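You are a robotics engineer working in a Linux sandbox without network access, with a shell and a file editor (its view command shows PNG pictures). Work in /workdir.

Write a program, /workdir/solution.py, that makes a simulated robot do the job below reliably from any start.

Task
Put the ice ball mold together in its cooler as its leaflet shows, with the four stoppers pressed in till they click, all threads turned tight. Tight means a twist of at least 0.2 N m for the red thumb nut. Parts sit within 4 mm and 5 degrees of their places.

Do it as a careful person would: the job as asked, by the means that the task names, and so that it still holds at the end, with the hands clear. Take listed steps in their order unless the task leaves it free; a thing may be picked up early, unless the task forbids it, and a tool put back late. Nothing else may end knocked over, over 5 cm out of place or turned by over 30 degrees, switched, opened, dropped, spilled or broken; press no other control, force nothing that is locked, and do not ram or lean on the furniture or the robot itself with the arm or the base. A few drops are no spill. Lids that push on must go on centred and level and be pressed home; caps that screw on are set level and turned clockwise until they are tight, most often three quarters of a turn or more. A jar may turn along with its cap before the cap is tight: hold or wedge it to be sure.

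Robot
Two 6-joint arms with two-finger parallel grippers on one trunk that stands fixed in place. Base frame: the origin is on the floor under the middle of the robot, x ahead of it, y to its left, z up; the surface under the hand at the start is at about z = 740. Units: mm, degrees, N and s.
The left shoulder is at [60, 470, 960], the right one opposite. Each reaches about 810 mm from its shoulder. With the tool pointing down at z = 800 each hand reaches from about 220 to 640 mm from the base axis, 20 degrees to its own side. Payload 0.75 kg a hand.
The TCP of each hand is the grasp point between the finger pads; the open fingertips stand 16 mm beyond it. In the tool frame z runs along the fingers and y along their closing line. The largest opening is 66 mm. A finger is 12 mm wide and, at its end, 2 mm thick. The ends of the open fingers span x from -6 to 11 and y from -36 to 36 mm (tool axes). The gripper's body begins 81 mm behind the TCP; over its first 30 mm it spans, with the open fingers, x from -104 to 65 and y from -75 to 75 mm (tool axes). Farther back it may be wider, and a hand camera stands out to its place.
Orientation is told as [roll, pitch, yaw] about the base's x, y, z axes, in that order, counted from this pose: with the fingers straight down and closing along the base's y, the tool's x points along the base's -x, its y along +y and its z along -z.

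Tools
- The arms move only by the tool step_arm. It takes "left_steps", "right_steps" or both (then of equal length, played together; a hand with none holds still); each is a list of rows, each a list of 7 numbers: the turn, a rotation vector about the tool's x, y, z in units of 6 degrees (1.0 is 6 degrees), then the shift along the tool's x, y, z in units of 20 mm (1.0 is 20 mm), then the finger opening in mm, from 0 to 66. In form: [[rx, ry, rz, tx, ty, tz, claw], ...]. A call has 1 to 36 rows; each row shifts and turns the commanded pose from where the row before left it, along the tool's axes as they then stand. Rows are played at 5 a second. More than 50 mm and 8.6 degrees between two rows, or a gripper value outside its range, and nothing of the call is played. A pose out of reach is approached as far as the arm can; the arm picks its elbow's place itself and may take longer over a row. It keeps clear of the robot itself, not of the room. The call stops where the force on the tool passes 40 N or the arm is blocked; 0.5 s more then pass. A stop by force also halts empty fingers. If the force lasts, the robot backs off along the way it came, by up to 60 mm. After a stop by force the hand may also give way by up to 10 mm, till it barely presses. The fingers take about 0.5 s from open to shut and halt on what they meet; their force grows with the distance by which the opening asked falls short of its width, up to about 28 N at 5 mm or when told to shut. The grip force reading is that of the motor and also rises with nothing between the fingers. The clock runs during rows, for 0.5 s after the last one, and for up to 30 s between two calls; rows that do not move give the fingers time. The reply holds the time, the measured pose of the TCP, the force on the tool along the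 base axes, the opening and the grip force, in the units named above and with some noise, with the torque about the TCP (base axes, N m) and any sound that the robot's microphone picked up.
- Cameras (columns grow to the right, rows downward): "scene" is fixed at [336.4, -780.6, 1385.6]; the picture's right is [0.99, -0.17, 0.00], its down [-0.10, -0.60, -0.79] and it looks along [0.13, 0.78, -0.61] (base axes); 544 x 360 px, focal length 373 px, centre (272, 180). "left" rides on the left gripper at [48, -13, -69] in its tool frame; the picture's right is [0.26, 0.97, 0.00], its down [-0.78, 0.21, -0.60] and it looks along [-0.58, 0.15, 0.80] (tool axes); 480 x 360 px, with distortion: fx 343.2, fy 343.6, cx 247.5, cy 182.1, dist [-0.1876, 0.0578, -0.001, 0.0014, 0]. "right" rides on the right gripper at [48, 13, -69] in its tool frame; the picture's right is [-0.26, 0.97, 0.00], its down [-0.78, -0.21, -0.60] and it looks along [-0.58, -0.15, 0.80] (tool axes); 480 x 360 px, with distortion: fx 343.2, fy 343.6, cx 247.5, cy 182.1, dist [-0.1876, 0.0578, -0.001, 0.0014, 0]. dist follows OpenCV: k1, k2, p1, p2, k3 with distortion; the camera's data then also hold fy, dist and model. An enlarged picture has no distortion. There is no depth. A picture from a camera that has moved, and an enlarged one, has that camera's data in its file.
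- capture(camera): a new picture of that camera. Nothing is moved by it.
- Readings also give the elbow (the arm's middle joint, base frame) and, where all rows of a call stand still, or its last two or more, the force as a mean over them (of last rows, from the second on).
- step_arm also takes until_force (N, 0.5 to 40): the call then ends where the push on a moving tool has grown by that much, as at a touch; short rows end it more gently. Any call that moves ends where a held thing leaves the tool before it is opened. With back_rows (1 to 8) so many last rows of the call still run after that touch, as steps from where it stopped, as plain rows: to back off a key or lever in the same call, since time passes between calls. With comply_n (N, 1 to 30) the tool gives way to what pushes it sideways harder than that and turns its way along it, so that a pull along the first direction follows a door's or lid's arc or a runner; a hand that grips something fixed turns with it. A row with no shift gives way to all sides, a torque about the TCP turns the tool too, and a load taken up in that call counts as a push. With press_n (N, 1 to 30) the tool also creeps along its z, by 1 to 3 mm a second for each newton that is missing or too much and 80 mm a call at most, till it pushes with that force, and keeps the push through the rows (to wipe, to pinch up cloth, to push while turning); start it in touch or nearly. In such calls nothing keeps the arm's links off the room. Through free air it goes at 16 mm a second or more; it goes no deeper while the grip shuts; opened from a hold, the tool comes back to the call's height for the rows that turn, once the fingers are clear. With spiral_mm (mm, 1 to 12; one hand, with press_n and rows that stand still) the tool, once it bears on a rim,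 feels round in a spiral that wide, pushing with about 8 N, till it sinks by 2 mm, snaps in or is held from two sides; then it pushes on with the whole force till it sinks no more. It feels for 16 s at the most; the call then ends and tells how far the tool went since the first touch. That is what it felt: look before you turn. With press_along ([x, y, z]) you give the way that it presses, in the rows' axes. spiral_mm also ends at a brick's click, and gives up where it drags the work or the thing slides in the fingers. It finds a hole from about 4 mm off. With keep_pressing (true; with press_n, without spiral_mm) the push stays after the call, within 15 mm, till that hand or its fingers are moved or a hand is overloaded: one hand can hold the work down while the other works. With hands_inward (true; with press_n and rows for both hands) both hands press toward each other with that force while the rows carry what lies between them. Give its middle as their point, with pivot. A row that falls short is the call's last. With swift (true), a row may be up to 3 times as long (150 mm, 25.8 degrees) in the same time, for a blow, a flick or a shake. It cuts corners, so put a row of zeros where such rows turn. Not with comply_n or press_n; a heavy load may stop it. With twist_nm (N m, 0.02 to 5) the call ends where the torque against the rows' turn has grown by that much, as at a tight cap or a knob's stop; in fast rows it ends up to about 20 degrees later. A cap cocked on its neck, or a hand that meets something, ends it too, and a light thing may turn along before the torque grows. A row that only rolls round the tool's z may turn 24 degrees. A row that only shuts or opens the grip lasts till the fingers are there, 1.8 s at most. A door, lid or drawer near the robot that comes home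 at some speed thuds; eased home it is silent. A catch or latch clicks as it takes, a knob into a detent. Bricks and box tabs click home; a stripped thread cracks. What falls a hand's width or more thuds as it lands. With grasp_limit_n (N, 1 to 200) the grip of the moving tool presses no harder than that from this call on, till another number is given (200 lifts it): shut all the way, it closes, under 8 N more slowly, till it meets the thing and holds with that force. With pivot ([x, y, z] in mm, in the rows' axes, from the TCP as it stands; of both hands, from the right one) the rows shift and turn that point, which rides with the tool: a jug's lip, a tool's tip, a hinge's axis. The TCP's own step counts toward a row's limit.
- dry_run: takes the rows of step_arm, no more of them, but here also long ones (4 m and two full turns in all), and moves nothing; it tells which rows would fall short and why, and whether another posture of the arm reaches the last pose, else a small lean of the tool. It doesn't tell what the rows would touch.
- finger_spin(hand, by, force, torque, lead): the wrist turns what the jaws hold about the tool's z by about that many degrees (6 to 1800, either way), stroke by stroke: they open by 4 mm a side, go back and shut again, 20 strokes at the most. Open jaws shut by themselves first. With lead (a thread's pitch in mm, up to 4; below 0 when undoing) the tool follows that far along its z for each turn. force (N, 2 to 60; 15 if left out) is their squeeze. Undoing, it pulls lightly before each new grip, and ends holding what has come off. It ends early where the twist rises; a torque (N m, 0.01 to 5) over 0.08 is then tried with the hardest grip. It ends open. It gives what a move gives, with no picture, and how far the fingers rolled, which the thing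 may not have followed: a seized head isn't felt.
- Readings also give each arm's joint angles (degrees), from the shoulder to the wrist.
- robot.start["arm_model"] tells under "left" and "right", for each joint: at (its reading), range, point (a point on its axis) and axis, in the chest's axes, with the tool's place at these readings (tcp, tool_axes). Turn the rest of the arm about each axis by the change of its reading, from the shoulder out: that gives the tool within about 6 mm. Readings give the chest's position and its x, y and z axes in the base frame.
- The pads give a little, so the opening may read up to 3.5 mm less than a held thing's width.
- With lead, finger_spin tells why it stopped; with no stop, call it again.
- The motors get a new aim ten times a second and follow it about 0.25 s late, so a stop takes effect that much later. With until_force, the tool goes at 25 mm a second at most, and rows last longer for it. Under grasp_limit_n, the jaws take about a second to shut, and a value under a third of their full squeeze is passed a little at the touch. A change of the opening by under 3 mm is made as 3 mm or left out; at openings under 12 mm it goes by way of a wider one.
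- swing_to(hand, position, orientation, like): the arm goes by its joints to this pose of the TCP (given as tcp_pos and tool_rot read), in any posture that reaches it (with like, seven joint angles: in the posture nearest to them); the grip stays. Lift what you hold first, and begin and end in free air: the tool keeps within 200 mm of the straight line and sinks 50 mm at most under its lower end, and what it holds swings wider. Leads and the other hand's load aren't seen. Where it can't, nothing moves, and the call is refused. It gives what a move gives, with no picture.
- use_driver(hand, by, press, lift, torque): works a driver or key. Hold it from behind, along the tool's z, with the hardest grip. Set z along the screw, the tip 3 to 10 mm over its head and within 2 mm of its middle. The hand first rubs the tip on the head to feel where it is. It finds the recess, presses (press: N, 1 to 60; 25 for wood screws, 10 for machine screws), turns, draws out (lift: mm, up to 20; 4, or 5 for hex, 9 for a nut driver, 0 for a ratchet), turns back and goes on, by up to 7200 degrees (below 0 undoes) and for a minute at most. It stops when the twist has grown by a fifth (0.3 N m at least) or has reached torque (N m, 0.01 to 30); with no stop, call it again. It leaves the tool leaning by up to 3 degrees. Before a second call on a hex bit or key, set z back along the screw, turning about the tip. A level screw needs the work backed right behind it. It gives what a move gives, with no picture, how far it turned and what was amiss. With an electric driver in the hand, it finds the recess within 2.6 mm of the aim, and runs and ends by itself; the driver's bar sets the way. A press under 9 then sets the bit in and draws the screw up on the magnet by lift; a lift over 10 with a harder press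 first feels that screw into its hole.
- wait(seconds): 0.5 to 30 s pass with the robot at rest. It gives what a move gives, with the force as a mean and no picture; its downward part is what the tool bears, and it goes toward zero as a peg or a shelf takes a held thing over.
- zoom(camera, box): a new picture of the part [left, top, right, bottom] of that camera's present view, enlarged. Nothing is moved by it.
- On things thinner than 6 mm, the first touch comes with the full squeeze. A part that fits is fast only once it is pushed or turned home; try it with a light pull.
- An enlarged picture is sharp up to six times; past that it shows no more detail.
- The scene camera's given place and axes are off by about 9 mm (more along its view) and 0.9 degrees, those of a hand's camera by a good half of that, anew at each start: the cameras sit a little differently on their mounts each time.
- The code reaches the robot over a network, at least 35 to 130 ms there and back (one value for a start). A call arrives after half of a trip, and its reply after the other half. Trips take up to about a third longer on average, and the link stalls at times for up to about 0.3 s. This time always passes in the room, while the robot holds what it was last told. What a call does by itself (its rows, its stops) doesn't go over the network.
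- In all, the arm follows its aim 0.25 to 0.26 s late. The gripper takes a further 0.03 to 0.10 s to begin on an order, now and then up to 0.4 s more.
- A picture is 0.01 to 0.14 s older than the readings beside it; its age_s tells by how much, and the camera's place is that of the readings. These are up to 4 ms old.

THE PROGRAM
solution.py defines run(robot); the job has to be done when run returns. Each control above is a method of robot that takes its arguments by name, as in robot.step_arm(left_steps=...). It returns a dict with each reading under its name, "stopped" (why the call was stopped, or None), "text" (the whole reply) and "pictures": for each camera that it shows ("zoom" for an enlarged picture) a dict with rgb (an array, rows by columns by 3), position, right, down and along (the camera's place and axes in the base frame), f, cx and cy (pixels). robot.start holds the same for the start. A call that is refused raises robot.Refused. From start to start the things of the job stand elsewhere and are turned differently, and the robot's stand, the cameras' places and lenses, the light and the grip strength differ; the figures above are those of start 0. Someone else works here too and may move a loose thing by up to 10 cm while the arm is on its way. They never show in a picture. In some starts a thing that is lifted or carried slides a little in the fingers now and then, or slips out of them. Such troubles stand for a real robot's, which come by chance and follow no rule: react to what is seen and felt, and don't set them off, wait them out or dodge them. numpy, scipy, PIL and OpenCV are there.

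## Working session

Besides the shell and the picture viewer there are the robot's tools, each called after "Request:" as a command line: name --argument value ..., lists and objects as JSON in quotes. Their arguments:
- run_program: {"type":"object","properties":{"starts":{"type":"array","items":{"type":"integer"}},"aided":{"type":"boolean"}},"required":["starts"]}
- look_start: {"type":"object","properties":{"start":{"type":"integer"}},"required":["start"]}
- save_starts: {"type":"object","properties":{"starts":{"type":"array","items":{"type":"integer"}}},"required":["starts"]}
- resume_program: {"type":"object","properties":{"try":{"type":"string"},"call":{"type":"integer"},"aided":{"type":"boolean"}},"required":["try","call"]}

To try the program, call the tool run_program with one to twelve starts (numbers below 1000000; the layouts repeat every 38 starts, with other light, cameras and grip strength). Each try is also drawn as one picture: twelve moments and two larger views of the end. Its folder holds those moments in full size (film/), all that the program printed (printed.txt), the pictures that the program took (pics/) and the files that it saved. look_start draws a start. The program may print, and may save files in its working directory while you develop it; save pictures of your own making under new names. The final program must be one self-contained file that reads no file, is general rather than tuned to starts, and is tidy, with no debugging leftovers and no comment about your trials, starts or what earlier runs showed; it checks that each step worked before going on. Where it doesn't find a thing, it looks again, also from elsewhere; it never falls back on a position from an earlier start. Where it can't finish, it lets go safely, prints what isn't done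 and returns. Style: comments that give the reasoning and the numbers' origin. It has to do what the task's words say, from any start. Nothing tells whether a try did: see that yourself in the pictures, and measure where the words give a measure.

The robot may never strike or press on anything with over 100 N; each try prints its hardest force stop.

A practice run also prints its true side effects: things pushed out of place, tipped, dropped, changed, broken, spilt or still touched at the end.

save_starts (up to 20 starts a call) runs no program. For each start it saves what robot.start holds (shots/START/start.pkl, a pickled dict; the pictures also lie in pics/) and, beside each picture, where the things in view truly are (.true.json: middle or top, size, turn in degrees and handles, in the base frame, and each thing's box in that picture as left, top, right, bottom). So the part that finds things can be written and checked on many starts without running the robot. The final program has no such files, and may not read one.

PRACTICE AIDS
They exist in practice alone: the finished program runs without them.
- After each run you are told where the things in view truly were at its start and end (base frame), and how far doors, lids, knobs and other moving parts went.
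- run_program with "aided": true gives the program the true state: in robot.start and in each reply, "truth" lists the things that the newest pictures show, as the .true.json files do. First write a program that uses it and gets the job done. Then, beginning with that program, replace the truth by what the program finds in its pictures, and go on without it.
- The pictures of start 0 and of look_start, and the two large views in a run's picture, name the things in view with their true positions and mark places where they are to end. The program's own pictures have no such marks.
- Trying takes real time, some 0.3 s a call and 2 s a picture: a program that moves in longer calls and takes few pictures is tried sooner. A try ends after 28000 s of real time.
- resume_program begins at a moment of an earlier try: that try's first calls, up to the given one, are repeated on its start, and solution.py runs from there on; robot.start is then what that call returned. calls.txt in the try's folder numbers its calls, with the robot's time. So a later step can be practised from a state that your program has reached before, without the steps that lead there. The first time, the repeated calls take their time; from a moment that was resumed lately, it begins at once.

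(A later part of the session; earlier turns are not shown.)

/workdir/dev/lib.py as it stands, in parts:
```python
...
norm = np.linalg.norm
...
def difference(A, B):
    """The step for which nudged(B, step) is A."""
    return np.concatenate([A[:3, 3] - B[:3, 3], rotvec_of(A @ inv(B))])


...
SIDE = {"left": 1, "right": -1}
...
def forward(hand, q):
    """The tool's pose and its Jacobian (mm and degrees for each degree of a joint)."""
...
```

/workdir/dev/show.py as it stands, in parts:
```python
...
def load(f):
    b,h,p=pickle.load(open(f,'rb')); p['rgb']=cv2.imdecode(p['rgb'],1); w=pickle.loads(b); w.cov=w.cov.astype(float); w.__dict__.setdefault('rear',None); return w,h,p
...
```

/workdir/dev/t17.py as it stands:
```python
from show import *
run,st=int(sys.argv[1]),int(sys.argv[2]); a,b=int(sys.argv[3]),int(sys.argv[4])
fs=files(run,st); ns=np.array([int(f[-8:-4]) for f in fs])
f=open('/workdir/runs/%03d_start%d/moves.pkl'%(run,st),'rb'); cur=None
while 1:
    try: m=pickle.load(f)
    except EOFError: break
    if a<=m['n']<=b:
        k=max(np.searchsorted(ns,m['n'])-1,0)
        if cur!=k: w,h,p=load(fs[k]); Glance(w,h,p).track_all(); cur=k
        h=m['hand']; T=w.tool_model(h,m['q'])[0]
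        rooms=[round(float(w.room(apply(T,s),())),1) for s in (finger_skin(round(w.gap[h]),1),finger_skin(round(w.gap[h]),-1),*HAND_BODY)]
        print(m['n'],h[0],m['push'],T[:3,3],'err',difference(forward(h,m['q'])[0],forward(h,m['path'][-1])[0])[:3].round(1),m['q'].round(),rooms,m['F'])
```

```bash
cd /workdir/dev; export OMP_NUM_THREADS=1 OPENBLAS_NUM_THREADS=1; python3 t17.py 34 8 1000 1030; echo; python3 t17.py 34 117 72 100; echo; python3 t17.py 34 127 222 275; python3 show.py 34 8 1000-1020
```

```text
1000 l 0.0 [ 266.63  180.63 1023.62] err [-0.6 -1.2 -5.2] [-52. -18. 120.  -6.  47.  50.] [20.0, 20.0, 20.0, 20.0, 20.0, 20.0] [5.5, -9.0, 2.3]
1001 r 0.0 [ 548.22 -454.46 1016.24] err [21.1  5.7  1.9] [  1.  27.  61.   1.  93. -92.] [20.0, 20.0, 20.0, 20.0, 20.0, 20.0] [-12.4, -0.3, -4.9]
1003 r 0.0 [ 547.68 -455.14  894.29] err [20.3  5.4 -4. ] [  1.  31.  78.   1.  73. -92.] [10.0, 19.5, 19.8, 19.8, 19.5, 20.0] [3.4, 0.7, 3.2]
1005 r 0.0 [ 533.95 -458.15  891.36] err [ 6.8  2.6 -2.9] [  1.  28.  83.   1.  70. -92.] [8.3, 18.3, 19.8, 19.8, 19.5, 19.8] [15.8, 1.0, -0.4]
1006 r 0.0 [ 534.92 -459.4   898.98] err [7.7 1.3 4.7] [  1.  27.  83.   1.  70. -93.] [14.8, 19.5, 19.8, 19.8, 19.5, 20.0] [14.6, 0.9, -1.3]
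1007 r 0.0 [ 534.93 -459.71  898.99] err [7.7 1.  4.7] [  1.  27.  83.   1.  70. -93.] [14.8, 19.5, 19.8, 19.8, 19.5, 20.0] [10.4, 0.6, -3.7]
1008 r 0.0 [ 532.4  -459.92  899.61] err [5.2 0.8 5.4] [  1.  27.  83.   1.  70. -93.] [16.1, 19.5, 19.8, 19.8, 19.5, 20.0] [1.9, 1.0, -5.2]
1009 r 0.0 [ 534.47 -460.13  900.3 ] err [7.2 0.6 6. ] [  1.  27.  83.   1.  70. -93.] [16.2, 19.5, 19.8, 19.8, 19.5, 20.0] [14.1, 1.0, -1.3]
1010 r 0.0 [ 534.47 -460.44  900.09] err [7.2 0.3 5.8] [  1.  27.  83.   1.  70. -93.] [15.9, 19.5, 19.8, 19.8, 19.5, 20.0] [12.4, 0.0, -1.0]
1011 r 0.0 [ 533.64 -460.06  900.36] err [6.4 0.7 6.1] [  1.  27.  83.   1.  70. -93.] [16.6, 19.5, 19.8, 19.8, 19.5, 20.0] [-2.2, -0.5, -4.0]
1012 r 0.0 [ 535.55 -459.84  901.18] err [8.3 0.9 6.9] [  1.  27.  83.   1.  70. -93.] [16.7, 19.5, 19.8, 19.8, 19.5, 20.0] [12.6, -0.3, 0.0]
1014 r 0.0 [ 557.13 -451.62  931.81] err [21.9  8.2  0.5] [  1.  29.  73.   1.  77. -92.] [19.5, 19.5, 20.0, 20.0, 20.0, 20.0] [-2.8, -0.1, -4.6]
1016 r 0.0 [ 548.7  -453.2  1006.52] err [21.6  7.1 -7.7] [  1.  27.  61.   1.  92. -92.] [20.0, 20.0, 20.0, 20.0, 20.0, 20.0] [5.5, 0.9, -1.1]
1018 r 0.0 [ 549.51 -454.14  895.41] err [22.2  6.5 -2.9] [  1.  31.  77.   1.  73. -92.] [11.2, 19.5, 19.8, 19.8, 19.5, 20.0] [2.0, -0.5, 5.2]
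1020 r 0.0 [ 535.94 -458.48  893.64] err [ 8.8  2.4 -0.6] [  1.  28.  82.   1.  70. -93.] [9.7, 19.5, 19.8, 19.8, 19.5, 20.0] [15.2, 0.5, -1.7]
1021 r 0.0 [ 537.21 -458.51  901.2 ] err [10.   2.3  6.9] [  1.  27.  83.   1.  70. -93.] [16.4, 19.5, 19.8, 19.8, 19.5, 20.0] [16.6, 0.4, -1.8]
1022 r 0.0 [ 535.95 -459.97  900.55] err [8.8 0.8 6.3] [  1.  27.  83.   1.  70. -93.] [16.1, 19.5, 19.8, 19.8, 19.5, 20.0] [14.7, 0.4, -1.8]
1023 r 0.0 [ 535.98 -460.14  900.96] err [8.8 0.7 6.7] [  0.  27.  83.   1.  70. -93.] [16.4, 19.5, 19.8, 19.8, 19.5, 20.0] [6.0, 0.5, -2.7]
1024 r 0.0 [ 535.09 -460.47  901.28] err [7.9 0.3 7. ] [  0.  27.  83.   1.  70. -93.] [17.1, 19.5, 19.8, 19.8, 19.5, 20.0] [4.3, -0.2, -2.8]
1025 r 0.0 [ 536.24 -460.54  901.61] err [9.1 0.2 7.3] [  0.  27.  83.   1.  70. -93.] [17.1, 19.5, 19.8, 19.8, 19.5, 20.0] [13.8, 0.0, 0.1]
1026 r 0.0 [ 536.42 -460.08  902.02] err [9.2 0.7 7.7] [  0.  27.  83.   1.  70. -93.] [17.3, 19.5, 19.8, 19.8, 19.5, 20.0] [7.6, 0.1, -2.0]
1027 r 0.0 [ 535.78 -460.38  901.34] err [8.6 0.4 7.1] [  1.  27.  83.   1.  70. -93.] [16.9, 19.5, 19.8, 19.8, 19.5, 20.0] [13.8, 0.7, -0.6]
1029 r 0.0 [ 558.44 -454.18  934.87] err [23.2  6.2  3.4] [  1.  29.  73.   1.  77. -93.] [19.5, 19.5, 20.0, 20.0, 20.0, 20.0] [-5.4, 0.1, -4.1]

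72 r 0.0 [501.59 -78.83 811.79] err [0.2 0.4 0. ] [ 38.  51.  57.  13.  61. 127.] [10.8, 13.3, 20.0, 19.8, 20.0, 20.0] [2.5, 1.5, 4.1]
73 r 0.0 [501.71 -71.94 785.57] err [ 0.1  0.7 -1. ] [ 39.  55.  56.  13.  59. 128.] [10.8, 10.5, 20.0, 19.8, 20.0, 20.0] [-13.1, -9.6, 3.8]
76 r 0.0 [313.09 -53.96 786.25] err [10.9 -4.9  0.3] [ 56.  34.  98.  14.  35. 140.] [20.0, 20.0, 20.0, 20.0, 20.0, 20.0] [11.3, 9.4, -5.0]
77 r 0.0 [312.24 -53.91 786.48] err [10.  -4.9  0.6] [ 56.  34.  98.  14.  35. 140.] [20.0, 20.0, 20.0, 20.0, 20.0, 20.0] [4.4, -3.6, 3.7]
78 r 0.0 [307.3  -52.58 786.12] err [ 5.  -3.5  0.2] [ 56.  34.  98.  14.  35. 141.] [20.0, 20.0, 20.0, 20.0, 20.0, 20.0] [2.6, -5.0, -0.4]
79 r 0.0 [294.25 -45.32 786.31] err [-8.1  3.8  0.4] [ 58.  34.  98.  14.  35. 140.] [20.0, 20.0, 20.0, 20.0, 20.0, 20.0] [0.6, -5.0, 2.0]
80 r 0.0 [293.95 -45.27 786.36] err [-8.4  3.8  0.4] [ 58.  34.  98.  15.  36. 140.] [20.0, 20.0, 20.0, 20.0, 20.0, 20.0] [-1.3, -3.1, 2.6]
81 r 0.0 [293.99 -45.3  786.34] err [-8.4  3.8  0.4] [ 58.  34.  98.  15.  36. 140.] [20.0, 20.0, 20.0, 20.0, 20.0, 20.0] [-2.0, -2.8, 2.0]
82 r 0.0 [294.13 -45.7  786.35] err [-8.2  3.4  0.4] [ 58.  34.  98.  15.  36. 139.] [20.0, 20.0, 20.0, 20.0, 20.0, 20.0] [-8.7, -7.9, 3.5]
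83 r 0.0 [294.3  -45.67 786.23] err [-8.1  3.4  0.3] [ 58.  34.  98.  15.  36. 139.] [20.0, 20.0, 20.0, 20.0, 20.0, 20.0] [-4.6, -1.5, 3.2]
84 r 0.0 [294.29 -45.74 786.22] err [-8.1  3.4  0.3] [ 58.  34.  98.  14.  36. 140.] [20.0, 20.0, 20.0, 20.0, 20.0, 20.0] [-10.2, -6.8, 4.5]
86 r 0.0 [304.62 -56.38 816.18] err [-1.3 -0.5  0.6] [ 56.  29.  98.  13.  39. 141.] [20.0, 20.0, 20.0, 20.0, 20.0, 20.0] [7.5, 11.7, -4.3]
88 r 0.0 [291.66 -40.37 928.15] err [-2.9 -1.8 -5.2] [ 62.  29.  73.   0.  77. -26.] [20.0, 20.0, 20.0, 20.0, 20.0, 20.0] [-3.3, -5.8, -4.6]
90 r 0.0 [291.91 -40.12 817.07] err [-3.1 -0.4 -1.8] [ 62.  37.  83.   0.  59. -26.] [20.0, 20.0, 20.0, 20.0, 20.0, 20.0] [1.2, 3.2, 4.3]
92 r 0.0 [292.89 -40.62 810.73] err [-2.1 -1.1 -3.6] [ 62.  38.  82.   0.  59. -26.] [14.1, 8.5, 20.0, 20.0, 20.0, 20.0] [-5.5, -10.4, 2.7]
93 r 0.0 [294.4  -38.41 812.69] err [-0.6  1.1 -1.6] [ 62.  38.  82.   1.  59. -26.] [13.9, 10.1, 20.0, 20.0, 20.0, 20.0] [-0.6, -1.3, -5.9]
94 r 0.0 [295.22 -37.2  787.01] err [ 0.4  2.3 -1.2] [ 62.  40.  82.   1.  55. -26.] [10.2, 11.0, 20.0, 19.8, 20.0, 20.0] [1.8, 2.1, 4.4]
95 r 0.0 [294.46 -39.32 785.8 ] err [-0.4  0.1 -2.5] [ 62.  40.  83.   0.  55. -26.] [11.0, 10.2, 20.0, 19.8, 20.0, 20.0] [7.0, 13.7, -6.8]
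97 r 0.0 [294.28 -40.11 786.6 ] err [ 0.4  2.4 -0. ] [ 62.  40.  83.   0.  55. -26.] [11.2, 10.0, 20.0, 19.8, 20.0, 20.0] [8.9, 14.7, -0.4]
98 r 0.0 [293.61 -40.94 786.44] err [-0.3  1.6 -0.2] [ 62.  40.  83.   0.  55. -26.] [11.8, 9.5, 20.0, 19.8, 20.0, 20.0] [7.8, 12.7, -0.4]
100 r 0.0 [293.43 -44.47 835.45] err [-0.5 -1.4 -0.9] [ 62.  35.  82.   0.  62. -24.] [20.0, 20.0, 20.0, 20.0, 20.0, 20.0] [0.7, 1.5, -7.1]

222 r 0.0 [ 272.45 -100.7  1032.5 ] err [4.1 4.5 2.5] [ 63.  -5. 107.  -6.  48.   8.] [20.0, 20.0, 20.0, 20.0, 20.0, 20.0] [4.3, 8.9, 2.2]
223 l 0.0 [447.52 442.5  871.32] err [-19.8  11.   -0.1] [ -6.  15. 109.   3.  55. 103.] [19.8, 20.0, 20.0, 20.0, 20.0, 20.0] [-1.6, -0.5, 1.3]
225 l 0.0 [450.3  446.72 807.32] err [-19.5  10.6  -2.4] [ -5.  23. 111.   4.  45. 102.] [11.0, 20.0, 19.8, 19.8, 19.8, 19.8] [-7.5, 1.3, 3.1]
227 l 0.0 [465.6  439.81 802.35] err [-4.4  3.6 -3.4] [ -6.  25. 108.   4.  45. 104.] [3.3, 13.1, 19.8, 19.8, 19.8, 19.8] [-8.9, 1.9, 1.9]
228 l 0.0 [466.47 438.97 803.91] err [-3.6  2.8 -1.8] [ -6.  25. 107.   4.  46. 105.] [5.1, 13.2, 19.8, 19.8, 19.8, 19.8] [-9.0, 0.5, 1.0]
229 l 0.0 [466.52 437.94 803.71] err [-3.5  1.7 -2. ] [ -6.  25. 107.   4.  46. 105.] [5.4, 12.7, 19.8, 19.8, 19.8, 19.8] [-7.6, 1.1, 1.0]
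230 l 0.0 [465.22 437.9  803.9 ] err [-4.8  1.6 -1.8] [ -6.  25. 107.   4.  46. 105.] [4.6, 14.1, 19.8, 19.8, 19.8, 19.8] [-9.5, 1.2, 1.0]
231 l 0.0 [465.39 437.19 803.81] err [-4.6  0.9 -1.9] [ -6.  26. 107.   4.  46. 105.] [4.9, 13.5, 19.8, 19.8, 19.8, 19.8] [-9.9, 0.9, 0.8]
232 l 0.0 [466.23 436.43 804.67] err [-3.8  0.1 -1.1] [ -6.  25. 107.   4.  46. 105.] [6.3, 12.8, 19.8, 19.8, 19.8, 19.8] [-9.1, 1.6, 1.1]
233 l 0.0 [466.61 438.07 803.67] err [-3.4  1.8 -2.1] [ -6.  26. 107.   4.  46. 105.] [5.1, 12.8, 19.8, 19.8, 19.8, 19.8] [-9.7, 0.4, 0.9]
234 l 0.0 [466.88 436.28 803.82] err [-3.1 -0.  -1.9] [ -6.  26. 107.   4.  46. 105.] [6.2, 11.8, 19.8, 19.8, 19.8, 19.8] [6.1, -0.3, -5.2]
235 l 0.0 [459.23 438.58 789.47] err [-11.6   0.7   5.8] [ -6.  26. 111.   4.  41. 102.] [-3.2, 14.2, 19.8, 19.8, 19.8, 19.8] [-1.1, -4.3, 12.0]
236 l 0.0 [466.95 436.59 785.5 ] err [-3.9 -1.3  1.8] [ -6.  28. 108.   4.  42. 105.] [0.8, 6.2, 19.8, 19.8, 19.8, 19.8] [-6.1, 0.5, 2.4]
237 l 0.0 [468.28 439.07 782.28] err [-2.6  1.1 -1.5] [ -6.  29. 107.   4.  43. 105.] [0.5, 6.5, 19.8, 19.8, 19.8, 19.8] [-6.3, -3.4, 7.4]
240 l 0.0 [448.6  459.2  810.19] err [-16.8   8.8   0. ] [ -4.  22. 111.   5.  46. 102.] [10.9, 20.0, 19.8, 19.8, 19.8, 19.8] [7.4, -0.7, -6.6]
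242 l 0.0 [451.31 524.53 966.82] err [-22.9  12.1  -3.7] [  9.  10.  96.  -2.  75. 108.] [20.0, 20.0, 20.0, 20.0, 20.0, 20.0] [-0.3, -0.6, -3.2]
244 l 0.0 [488.49 484.35 885.41] err [-21.7  11.6   1.5] [ 2. 34. 77. -2. 89. 81.] [20.0, 20.0, 20.0, 20.0, 20.0, 20.0] [-11.1, -0.8, -1.3]
246 l 0.0 [436.96 431.43 885.9 ] err [-16.7   8.3  -2.2] [ -5.  13. 108.  -2.  59. -47.] [20.0, 19.8, 20.0, 20.0, 20.0, 20.0] [3.4, -0.6, -0.5]
248 l 0.0 [459.92 448.78 870.6 ] err [-19.5  11.6  -1.2] [ -4.  19. 101.   2.  62.  49.] [19.8, 19.8, 20.0, 20.0, 20.0, 20.0] [-4.8, 0.7, -1.4]
250 l 0.0 [456.55 452.39 809.03] err [-20.3  10.4  -1.1] [ -4.  26. 105.   3.  52.  49.] [8.6, 19.8, 19.8, 19.8, 20.0, 19.8] [-8.4, 1.3, 2.6]
252 l 0.0 [471.83 446.11 802.12] err [-5.   3.9 -4.1] [ -5.  28. 102.   3.  52.  51.] [5.7, 10.4, 19.8, 19.8, 19.8, 19.8] [-9.5, 1.0, 2.0]
253 l 0.0 [472.18 444.24 803.31] err [-4.6  2.  -2.9] [ -5.  29. 101.   3.  53.  51.] [5.3, 11.8, 19.8, 19.8, 19.8, 19.8] [-10.9, 1.0, 0.8]
254 l 0.0 [471.57 443.48 803.25] err [-5.2  1.2 -2.9] [ -5.  29. 101.   3.  53.  51.] [4.3, 12.6, 19.8, 19.8, 19.8, 19.8] [-4.5, 0.9, -3.0]
255 l 0.0 [471.6  443.37 803.28] err [-5.2  1.1 -2.9] [ -5.  29. 101.   3.  53.  51.] [4.3, 12.6, 19.8, 19.8, 19.8, 19.8] [-2.9, 0.2, -0.3]
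256 l 0.0 [471.61 443.45 803.28] err [-5.2  1.2 -2.9] [ -5.  29. 101.   3.  53.  51.] [4.5, 12.6, 19.8, 19.8, 19.8, 19.8] [-3.3, 0.2, -0.8]
257 l 0.0 [471.61 443.45 803.28] err [-5.2  1.2 -2.9] [ -5.  29. 101.   3.  53.  51.] [4.5, 12.6, 19.8, 19.8, 19.8, 19.8] [-2.3, 0.4, -0.2]
258 l 0.0 [471.5  442.51 803.11] err [-5.3  0.2 -3. ] [ -5.  29. 101.   3.  53.  51.] [3.9, 12.7, 19.8, 19.8, 19.8, 19.8] [-5.3, 0.3, 0.3]
259 l 0.0 [471.5  442.49 803.11] err [-5.3  0.2 -3. ] [ -5.  29. 101.   3.  53.  51.] [3.9, 12.7, 19.8, 19.8, 19.8, 19.8] [-3.6, -0.2, -1.8]
261 l 0.0 [454.27 452.27 833.4 ] err [-18.1  10.2   0.3] [ -4.  23. 105.   3.  56.  49.] [19.8, 19.8, 19.8, 19.8, 20.0, 20.0] [2.7, -0.7, -6.4]
263 l 0.0 [460.16 447.71 867.4 ] err [-19.2  10.7  -4.5] [ -5.  20. 102.   2.  62.  50.] [19.8, 19.8, 20.0, 20.0, 20.0, 20.0] [-2.1, 0.4, -3.7]
265 l 0.0 [456.94 452.25 808.88] err [-19.9  10.3  -1.3] [ -4.  26. 105.   3.  52.  50.] [8.3, 19.8, 19.8, 19.8, 20.0, 19.8] [-7.2, -0.3, 2.8]
267 l 0.0 [471.7  445.22 802.35] err [-5.   3.1 -3.9] [ -5.  28. 102.   3.  52.  51.] [5.3, 10.7, 19.8, 19.8, 19.8, 19.8] [-9.6, 0.5, 1.9]
268 l 0.0 [471.29 444.1  802.46] err [-5.4  1.8 -3.8] [ -5.  29. 102.   3.  53.  52.] [4.3, 11.7, 19.8, 19.8, 19.8, 19.8] [-9.3, 1.3, 1.1]
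269 l 0.0 [471.75 444.11 803.85] err [-5.   1.8 -2.4] [ -5.  29. 101.   3.  53.  52.] [5.2, 12.4, 19.8, 19.8, 19.8, 19.8] [-7.3, 1.3, -1.6]
270 l 0.0 [471.64 443.07 803.61] err [-5.1  0.8 -2.6] [ -5.  29. 101.   3.  53.  52.] [4.5, 12.8, 19.8, 19.8, 19.8, 19.8] [-7.2, 1.0, -0.2]
271 l 0.0 [472.17 442.85 803.63] err [-4.5  0.6 -2.6] [ -5.  29. 101.   3.  53.  53.] [5.0, 12.4, 19.8, 19.8, 19.8, 19.8] [-0.5, 0.3, -0.4]
272 l 0.0 [472.21 443.35 803.65] err [-4.5  1.1 -2.6] [ -5.  29. 101.   3.  53.  52.] [5.2, 12.1, 19.8, 19.8, 19.8, 19.8] [1.0, 1.0, -1.7]
273 l 0.0 [472.07 442.47 803.61] err [-4.6  0.2 -2.6] [ -5.  29. 101.   3.  53.  53.] [4.6, 12.8, 19.8, 19.8, 19.8, 19.8] [-0.5, -0.8, -1.5]
274 l 0.0 [472.22 443.14 803.65] err [-4.5  0.9 -2.6] [ -5.  29. 101.   3.  53.  52.] [5.2, 12.3, 19.8, 19.8, 19.8, 19.8] [3.2, -0.8, -2.0]
```

View /workdir/dev/v/a.png

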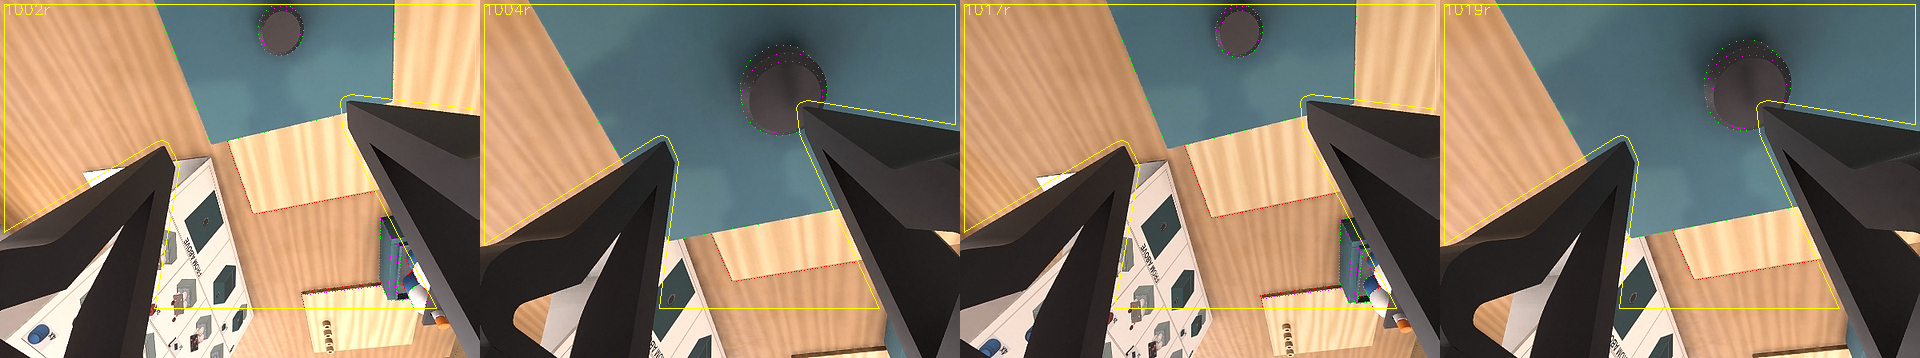

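```bash
cd /workdir/dev; export OMP_NUM_THREADS=1 OPENBLAS_NUM_THREADS=1; cat > t23.py <<'EOF'
from lib import *
def moves(run,st):
    f=open('/workdir/runs/%03d_start%d/moves.pkl'%(run,st),'rb')
    while 1:
        try: yield pickle.load(f)
        except EOFError: break
if __name__=='__main__':
  for st in sys.argv[2:]:
    for h in SIDE:
        o=[]
        for m in moves(int(sys.argv[1]),int(st)):
            if m['hand']==h and m['rest']==2 and len(m['path'])>6:
                e=difference(forward(h,m['q']-m['bias'])[0],forward(h,m['path'][-1])[0]); o.append('%d:%.0f/%.1f'%(m['n'],norm(e[:3]),norm(e[3:])))
        print(st,h,' '.join(o[::max(len(o)//28,1)]))
EOF
python3 t23.py 34 8 127 116 142; grep -n -iE "short|reach|clear|itself" ../runs/034_start8/calls.txt | head
```

```text
8 left 2:2/0.3 24:3/0.3 28:2/0.2 32:2/0.2 36:5/0.5 39:3/0.1 43:2/0.2 47:2/0.2 55:3/0.4 61:3/0.4 65:4/0.5 82:2/0.3 168:3/0.3 200:4/0.3 231:3/0.4 262:2/0.4 293:6/0.6 321:3/0.4 352:2/0.2 379:1/0.3 430:5/0.3 525:2/0.2 558:2/0.3 640:3/0.6 685:2/0.3 722:2/0.4 761:3/0.3 800:3/0.3 828:5/0.4 859:5/0.4 884:2/0.3 917:3/0.2 986:9/0.5
8 right 4:2/0.3 5:1/0.4 7:3/0.4 9:1/0.1 11:2/0.3 13:5/0.4 15:3/0.4 17:3/0.5 19:6/0.4 21:2/0.4 68:4/0.5 70:2/0.2 80:4/0.5 83:3/0.2 85:1/0.5 93:2/0.2 115:2/0.2 117:1/0.4 125:5/0.7 157:4/0.3 320:2/0.1 322:3/0.4 400:3/0.4 402:2/0.3 410:3/0.3 429:3/0.4 559:2/0.4 615:4/0.7 641:2/0.4 662:4/0.4 686:3/0.4 701:10/2.8 723:1/3.2 745:10/3.0 762:3/3.2 783:11/3.3 801:0/3.1 815:11/3.0 939:3/3.4 970:5/3.3 985:10/2.9 1001:21/3.2 1003:20/3.1 1018:22/3.0 1031:23/3.4 1033:21/3.2 1048:22/3.3 1063:24/3.1 1078:22/3.1 1093:23/3.3
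127 left 2:2/0.4 22:2/0.1 24:3/0.3 26:3/0.3 28:1/0.3 30:4/0.3 32:3/0.1 34:3/0.5 36:3/0.5 38:1/0.3 39:3/0.2 41:6/0.2 43:2/0.4 45:1/0.4 47:3/0.4 49:2/0.3 51:3/0.4 53:3/0.2 55:4/0.3 57:4/0.3 59:4/0.5 61:5/0.4 63:4/0.4 65:1/0.3 67:4/0.4 69:2/0.4 84:8/3.9 86:9/3.9 104:10/4.0 106:6/3.8 123:22/3.8 131:6/4.0 223:23/3.9 242:26/3.7 244:25/3.6 246:19/3.9 248:23/4.0 293:21/3.9 308:19/3.7 323:13/3.4 349:14/3.9 360:11/3.7 386:22/3.8
127 right 4:2/0.3 5:1/0.1 7:2/0.2 9:2/0.2 11:2/0.3 13:3/0.3 15:3/0.6 17:3/0.4 19:2/0.1 21:2/0.4 87:4/0.4 89:2/0.1 103:3/0.3 107:4/0.2 109:2/0.2 125:5/0.3 129:1/0.4 132:3/0.4 134:1/0.3 144:0/0.2 171:2/0.3 173:1/0.2 181:6/0.7 190:2/0.2 192:3/0.3 200:4/0.3 222:3/0.3
116 left 2:2/0.2 24:4/0.3 28:2/0.2 32:2/0.4 36:3/0.4 39:7/0.5 43:1/0.3 47:6/0.4 55:2/0.3 59:2/0.2 63:6/0.6 67:4/0.3 83:6/0.5 158:6/0.8 190:1/0.3 222:2/0.3 252:3/0.4 281:3/0.2 313:6/0.5 344:5/0.3 375:4/0.5 407:3/0.5 451:4/0.6 541:3/0.3 561:3/0.1 590:3/0.4 682:2/0.7 731:2/0.5 773:3/0.7 815:2/0.5 849:6/0.6 875:1/0.1 893:5/0.5 931:2/0.5 951:4/0.3 985:2/0.4 1006:2/0.7 1051:5/0.4 1156:6/0.5
116 right 4:3/0.2 5:2/0.0 7:3/0.3 9:3/0.2 11:2/0.1 13:4/0.4 15:3/0.3 17:2/0.2 19:4/0.5 21:2/0.2 86:6/0.4 88:1/0.3 95:2/0.4 117:1/0.2 119:3/0.2 127:4/0.6 157:2/0.3 408:5/0.5 410:2/0.3 420:2/0.4 439:3/0.3 591:4/0.3 656:1/0.4 683:5/0.6 708:3/0.3 732:6/0.5 748:3/0.4 774:5/0.3 795:2/0.3 816:4/0.6 834:1/0.5 1025:3/0.6 1050:3/0.3 1079:3/0.5 1081:3/0.4 1089:7/0.6 1155:3/0.5 1172:1/0.4
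142 left 2:1/0.2 24:4/0.5 28:2/0.2 32:3/0.5 36:4/0.5 39:4/0.4 43:4/0.2 47:5/0.6 55:2/0.2 59:6/0.6 65:1/0.2 83:3/0.4 170:2/0.3 205:2/0.4 231:4/0.6 243:1/0.2 275:2/0.4 306:3/0.2 335:5/0.5 362:2/0.2 390:3/0.2 441:5/0.5 468:2/0.1 539:8/0.5 622:4/0.3 669:4/0.4 708:5/0.3 742:5/0.3 772:7/0.4 803:3/0.4 820:6/0.6 849:3/0.7 882:4/0.6 900:5/0.6 932:5/0.6 990:4/0.7 1048:1/0.2
142 right 4:1/0.3 5:2/0.2 7:3/0.4 9:1/0.2 11:1/0.1 13:4/0.2 15:2/0.2 17:3/0.3 19:1/0.3 21:2/0.2 68:5/0.7 70:1/0.4 81:3/0.4 84:3/0.5 86:2/0.2 94:2/0.4 117:4/0.4 119:1/0.3 128:10/1.2 159:3/0.3 410:1/0.2 412:3/0.3 421:4/0.6 439:4/0.3 562:3/0.6 621:4/0.1 646:5/0.7 668:4/0.3 686:5/0.7 707:4/0.3 726:3/0.5 741:5/0.3 758:5/0.6 771:4/0.2 933:6/0.5 961:4/0.3 992:3/0.3 994:4/0.6 1003:3/0.4 1031:3/0.1 1046:4/0.3
```

```bash
cd /workdir/dev; export OMP_NUM_THREADS=1 OPENBLAS_NUM_THREADS=1; python3 - <<'EOF'
from t23 import *
for st,h,a,b in ((8,'right',684,704),(127,'left',68,87)):
  for m in moves(34,st):
    if a<=m['n']<=b: print(m['n'],m['hand'],m['push'],len(m['path']),m['rest'],(m['q']-m['path'][-1]).round(1),m['bias'].round(1),m['q'].round(),m['F'])
EOF
awk '$1>=684 && $1<=702' ../runs/034_start8/log.txt | cut -c1-200;  sed -n '690,700p' ../runs/034_start8/calls.txt | cut -c1-250; awk '$1>=68 && $1<=87' ../runs/034_start127/log.txt | cut -c1-200; sed -n '72,84p' ../runs/034_start127/calls.txt | cut -c1-250
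```

```text
684 left 0.0 3 1 [-0.   0.5 -0.2 -0.   0.1  0.1] [-0.   0.1  0.4 -0.  -0.3  0.1] [-60.  40.  63.   1.  77.  40.] [1.5, -1.3, -6.8]
685 left 0.0 15 2 [-0.1  0.4 -0.1  0.4 -0.1 -0.2] [-0.   0.1  0.4 -0.  -0.3  0.1] [-52. -18. 120.  -5.  48.  50.] [5.8, -7.7, 2.5]
686 right 0.0 13 2 [-0.3 -0.7  0.2  0.3 -0.  -0.7] [ 0.  -0.5  0.2  0.  -0.1 -0.1] [ 53.  25.  87.   2.  68. -64.] [-6.6, -8.4, -1.6]
689 right 0.0 7 1 [-0.1 -0.   0.1 -0.1 -0.3 -0. ] [ 0.  -0.5  0.2  0.  -0.1 -0.1] [ 53.  28.  89.   1.  64. -64.] [0.4, 0.6, 3.4]
690 right 0.0 1 0 [ 0.1 -0.  -0.2 -0.1  0.1  0.1] [ 0.  -0.5  0.2  0.1  0.  -0.1] [ 53.  28.  88.   1.  65. -64.] [-5.1, -7.4, -1.3]
691 right 0.0 1 0 [ 0.   0.   0.3 -0.1 -0.3  0.1] [ 0.  -0.5  0.3  0.1 -0.  -0.1] [ 53.  28.  89.   1.  64. -64.] [4.6, 4.8, 1.2]
693 right 2 2 0 [ 0.   0.1  0.1 -0.1 -0.1 -1.6] [ 0.  -0.5  0.3  0.1 -0.  -0.1] [ 53.  28.  89.   1.  64. -57.] [-7.5, -10.1, -0.2]
694 right 2 2 0 [ 0.   0.   0.2 -0.  -0.2 -1.3] [ 0.  -0.5  0.3  0.1 -0.  -0.1] [ 53.  28.  89.   1.  64. -49.] [-5.6, -8.0, 0.8]
695 right 2 2 0 [ 0.   0.   0.2 -0.  -0.2 -2.1] [ 0.  -0.5  0.3  0.1 -0.  -0.1] [ 53.  28.  89.   1.  64. -42.] [-5.5, -9.0, -0.2]
696 right 2 2 0 [-0.   0.1  0.2  0.1 -0.1 -1.8] [ 0.  -0.5  0.3  0.1 -0.  -0.1] [ 53.  28.  89.   1.  65. -34.] [-6.8, -9.1, -0.4]
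697 right 2 2 0 [ 0.   0.1  0.2  0.1 -0.2 -1.4] [ 0.  -0.5  0.3  0.1 -0.  -0.1] [ 53.  28.  89.   1.  64. -25.] [1.7, 1.3, 3.2]
698 right 2 2 0 [ 0.1  0.1  0.1 -0.1  0.  -2.8] [ 0.  -0.5  0.3  0.1 -0.  -0.1] [ 53.  28.  88.   1.  65. -19.] [-6.2, -8.3, -0.1]
700 right 0.0 3 1 [-0.  -0.1 -0.  -0.   0.  -2.7] [ 0.  -0.5  0.3  0.1 -0.  -0.1] [ 53.  26.  87.   1.  69. -21.] [0.1, 0.7, -7.3]
701 right 0.0 14 2 [-2.6  1.5 -0.7  2.8  0.6 -6.8] [ 0.  -0.5  0.3  0.1 -0.  -0.1] [ 35. -25. 125.  16.  55. -94.] [4.5, 4.4, 3.7]
702 left 0.0 20 2 [ 0.1 -0.5  0.1 -0.3  0.2  0.4] [-0.   0.1  0.4 -0.  -0.3  0.1] [-59.  38.  64.   1.  76. -63.] [-8.2, 14.6, -1.2]
69 left 0.0 10 2 [-0.2 -0.2  0.5  0.2 -0.  -0. ] [0. 0. 0. 0. 0. 0.] [-32.  52.  55. -14.  63.  50.] [-14.5, 9.2, 1.7]
71 left 0.0 1 0 [-0.1  0.3 -0.1  0.3  0.2  0. ] [ 0.   0.4 -0.3 -0.1 -0.2  0. ] [-32.  53.  54. -14.  62.  50.] [-13.6, 9.5, 1.9]
72 left 0.0 5 1 [-0.1  0.6 -0.8  0.3  0.4  0.1] [ 0.   0.4 -0.3 -0.1 -0.2  0. ] [-33.  57.  52. -15.  61.  50.] [-15.1, 9.4, 3.6]
73 left 0.0 1 0 [-0.   0.3  0.2 -0.2 -0.4  0. ] [ 0.1  0.   0.2 -0.2 -0.4  0. ] [-33.  56.  53. -15.  60.  50.] [18.9, -12.7, -4.9]
76 left 0.0 44 1 [ 1.3  0.  -0.1  0.2 -0.6 -1.6] [ 0.1  0.   0.2 -0.2 -0.4  0. ] [-45.  29. 106. -21.  34.  55.] [8.8, -4.6, -0.2]
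77 left 0.0 2 0 [ 0.9 -0.  -0.1  0.3  0.  -1.1] [-0.8  0.   0.2 -0.3 -0.   1.1] [-46.  29. 106. -21.  34.  56.] [2.0, 1.9, 0.5]
78 left 0.0 1 0 [ 0.6 -0.  -0.1  0.1  0.1 -0.4] [-1.4  0.   0.2 -0.4 -0.   1.9] [-46.  29. 106. -21.  35.  57.] [8.1, 0.3, 2.3]
79 left 0.0 1 0 [ 0.4 -0.  -0.  -0.2  0.1  0.3] [-1.7  0.   0.3 -0.4 -0.1  2. ] [-46.  29. 106. -21.  34.  57.] [6.8, 0.4, 7.4]
80 left 0.0 1 0 [ 0.4 -0.1 -0.  -0.1  0.1  0.3] [-1.9  0.1  0.3 -0.3 -0.1  1.9] [-46.  29. 106. -21.  34.  57.] [3.4, 3.4, 3.5]
82 left 0.0 7 1 [-2.1 -0.5  1.2  0.4 -1.3 -2.7] [-1.9  0.1  0.3 -0.3 -0.1  1.9] [-47.  22. 107. -18.  40.  51.] [0.8, -1.6, -7.5]
84 left 0.0 12 2 [ 0.6 -1.8  2.9 -0.3 -1.2 -3.2] [0. 0. 0. 0. 0. 0.] [-39.  23.  67.  -3.  89.  63.] [-5.7, 3.9, -5.1]
86 left 0.0 10 2 [-3.3 -1.5  0.9  4.6 -0.1 -9.3] [0. 0. 0. 0. 0. 0.] [-37. -28. 128.  -6.  50.  46.] [5.9, -2.3, 2.9]
87 right 0.0 20 2 [-0.1 -0.5  0.  -0.1  0.2 -0.2] [0. 0. 0. 0. 0. 0.] [ 27.  26.  89.  24.  53. 103.] [-10.5, -4.8, -0.3]
 687 1037      left sees True 4 / 14
 688 1037      right sees True 6 / 14
 688 1037    height thumb nut [0.13 0.09 0.22]
 698 1049    wrench [0.17 0.19 0.37 0.23 0.21 0.38]
690 1040.9 s step_arm
691 1041.7 s step_arm
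692 1043.1 s step_arm
693 1044.1 s step_arm
694 1045.1 s step_arm
695 1046.1 s step_arm
696 1047.1 s step_arm
697 1048.1 s step_arm
698 1049.1 s step_arm
699 1050.5 s step_arm
700 1051.9 s step_arm
  74  175    took cooler gap 12.7 [-0.74  0.32 -3.16 -0.1   0.03  0.23]
  85  197    cooler at [419.21  82.12 739.98] 91.2710525102369 front 339.0
  85  197 == checkpoint 85 2 setting a water pan in its place
  85  197 plan water pan right 4.6 [ 476.78 -119.66  748.23] 1 lean 25 25 to [419.21  82.12 749.98] 0
72 172.4 s step_arm
73 173.2 s step_arm
74 174.6 s step_arm
75 182.4 s step_arm
76 184.8 s step_arm
77 185.8 s step_arm
78 186.6 s step_arm
79 187.3 s step_arm
80 188.1 s step_arm
81 189.7 s step_arm
82 191.9 s step_arm
83 193.3 s step_arm
84 196.7 s step_arm
```

```bash
cd /workdir/dev; export OMP_NUM_THREADS=1 OPENBLAS_NUM_THREADS=1; awk '$1>=76 && $1<=180' ../runs/034_start114/log.txt | grep -v " miss " | sed '/cpu /q'| cut -c1-170; echo; awk '$1>=85 && $1<=150' ../runs/034_start127/log.txt | grep -vE " miss |sees" | cut -c1-170; echo;  grep -B22 -A3 "pan doesn't sit" ../runs/034_start145/log.txt | grep -v " miss " | cut -c1-170; python3 show.py 34 114 88-118 k=0.8 c=5
```

```text
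  80  183    cooler at [336.07  24.67 739.97] 90.05030460961034 front 240.0
  80  183 == checkpoint 80 2 setting a water pan in its place
  80  183 plan water pan right 0.7 [ 372.3  -155.41  747.77] 1 lean 1 0 to [336.07  24.67 749.97] 0
  89  199    took water pan gap 11.2 [-0.29 -0.49 -2.44 -0.17 -0.11  0.25]
  91  201    load water pan False gap 11.2 [0. 0. 0. 0. 0. 0.]
  92  203   [step_arm] {'stopped': 'stopped in row 4 (right hand): the held thing left the tool; the commanded pose is now the measured one'}
  92  203 SETBACK the right arm stopped: stopped in row 4 (right hand): the held thing left the tool; the commanded pose is now the measured one
 104  227 plan water pan right 0.7 [ 371.09 -156.83  748.61] 2 lean 2 0 to [335.6   24.46 749.89] 0
 109  238 SETBACK the water pan isn't where it was
 114  246 plan water pan right 0.7 [ 370.97 -156.76  747.68] 2 lean 2 0 to [335.65  24.53 749.87] 0
 118  252 SETBACK the water pan isn't where it was
 123  260 plan water pan right 0.7 [ 370.81 -156.91  747.59] 2 lean 2 0 to [335.63  24.54 749.88] 0
 127  267 SETBACK the water pan isn't where it was
 132  275 plan water pan right 0.7 [ 370.74 -156.98  747.57] 2 lean 2 0 to [335.62  24.55 749.88] 0
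 136  281 SETBACK the water pan isn't where it was
 141  289 plan water pan right 0.7 [ 370.73 -156.96  747.49] 2 lean 2 0 to [335.62  24.58 749.87] 0
 145  296 SETBACK the water pan isn't where it was
 150  304 plan water pan right 0.7 [ 370.75 -156.94  747.39] 2 lean 2 0 to [335.64  24.61 749.87] 0
 158  318    took water pan gap 11.2 [ 0.32  0.48 -1.61  0.03  0.18 -0.04]
 160  320    load water pan False gap 11.2 [0. 0. 0. 0. 0. 0.]
 162  324    load water pan False gap 11.2 [0. 0. 0. 0. 0. 0.]
 163  324      left sees True 1 / 1
 164  324      right sees False 0 / 1
 166  326      left sees True 1 / 1
 167  326      right sees False 0 / 1
 168  327    above [-0.3  -0.41 -1.73 -0.25  0.04 -0.13]
 169  328    down 42.5 0 [ 0.17  0.36  0.36 -0.   -0.11 -0.1 ]
 170  330    down 31.9 0 [ 0.1   0.52 -0.96 -0.15 -0.   -0.1 ]
 171  332    down 21.2 0 [ 1.39  0.51  0.19  0.02 -0.1  -0.47]
 172  333    down 10.6 0 [ 1.13  0.25 -0.08  0.   -0.08 -0.43]
 173  335    down 0.0 0 [ 1.04  0.38  2.21  0.11 -0.03 -0.36]
 174  336    down 0.0 3 [ 0.8   0.33  1.33  0.16 -0.03 -0.38]
 175  337    down 0.0 6 [ 0.96  0.16  0.11  0.11 -0.   -0.4 ]
 179  341      left sees False 1 / 1
 180  341      right sees False 1 / 1
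 180  341    rests True [0.76 0.05 0.34]
 180  341 SETBACK the water pan doesn't sit in its place
 180  341 cpu 31.202613223 real 444.41872787475586

  85  197    cooler at [419.21  82.12 739.98] 91.2710525102369 front 339.0
  85  197 == checkpoint 85 2 setting a water pan in its place
  85  197 plan water pan right 4.6 [ 476.78 -119.66  748.23] 1 lean 25 25 to [419.21  82.12 749.98] 0
  94  213    took water pan gap 11.3 [-0.07 -0.32 -1.68 -0.3   0.15  0.28]
  96  215    load water pan False gap 11.3 [0. 0. 0. 0. 0. 0.]
  97  218   [step_arm] {'stopped': 'stopped in row 9 (right hand): the held thing left the tool; the commanded pose is now the measured one'}
  97  218 SETBACK the right arm stopped: stopped in row 9 (right hand): the held thing left the tool; the commanded pose is now the measured one
 105  236 plan water pan right 5.3 [469.88 -47.52 774.06] 22 lean 3 25 to [419.51  82.98 749.97] 0
 115  254    took water pan gap 11.1 [-0.87 -0.67 -1.69 -0.22  0.26 -0.17]
 117  256    load water pan False gap 11.1 [0. 0. 0. 0. 0. 0.]
 118  259   [step_arm] {'stopped': 'stopped in row 6 (right hand): the held thing left the tool; the commanded pose is now the measured one'}
 118  259 SETBACK the right arm stopped: stopped in row 6 (right hand): the held thing left the tool; the commanded pose is now the measured one
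 130  279 plan water pan right 4.6 [462.94 -57.23 768.78] 20 lean 6 25 to [419.24  82.58 749.88] 0
 140  297    took water pan gap 11.1 [-0.81 -0.25 -1.52 -0.08  0.11  0.3 ]
 142  299    load water pan False gap 11.1 [0. 0. 0. 0. 0. 0.]
 145  308    load water pan False gap 11.1 [0. 0. 0. 0. 0. 0.]

 102  224    cooler at [378.32 106.53 739.96] 91.086045218057 front 291.0
 102  224 == checkpoint 102 2 setting a water pan in its place
 102  224 plan water pan right 4.4 [425.43 -87.75 747.27] 0 lean 30 30 to [378.32 106.53 749.96] 0
 109  245    took water pan gap 11.2 [ 1.46 -0.07 -0.79  0.08 -0.01  0.07]
 111  246    load water pan False gap 11.2 [0. 0. 0. 0. 0. 0.]
 114  261    load water pan False gap 11.2 [0. 0. 0. 0. 0. 0.]
 115  261      left sees True 1 / 1
 116  261      right sees False 0 / 1
 119  264      left sees True 1 / 1
 120  264      right sees False 0 / 1
 121  265    above [-0.66  0.39 -0.31  0.08  0.12 -0.  ]
 122  266    down 42.5 0 [-0.19 -0.05  0.2   0.08 -0.17  0.23]
 123  268    down 31.9 0 [-0.56 -1.49 -1.93 -0.46  0.03  0.2 ]
 124  269    down 21.2 0 [-0.38 -2.4  -4.08 -0.68  0.31  0.16]
 125  270    down 10.6 0 [ 0.43 -1.51 -0.91 -0.14  0.05  0.14]
 126  272    down 0.0 0 [ 0.37 -1.71 -0.06 -0.47  0.29  0.07]
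 127  273    down 0.0 3 [ 1.13 -0.93 -2.14  0.1  -0.19  0.21]
 131  278      left sees True 1 / 1
 132  278      right sees False 0 / 1
 132  278    rests False [ 1.79 -2.62  0.88]
 132  278 SETBACK the water pan doesn't sit in its place
 132  278 plan water pan left 0.8 [379.88 105.75 747.29] 1 lean 1 0 to [378.8  107.17 749.92] 0
```

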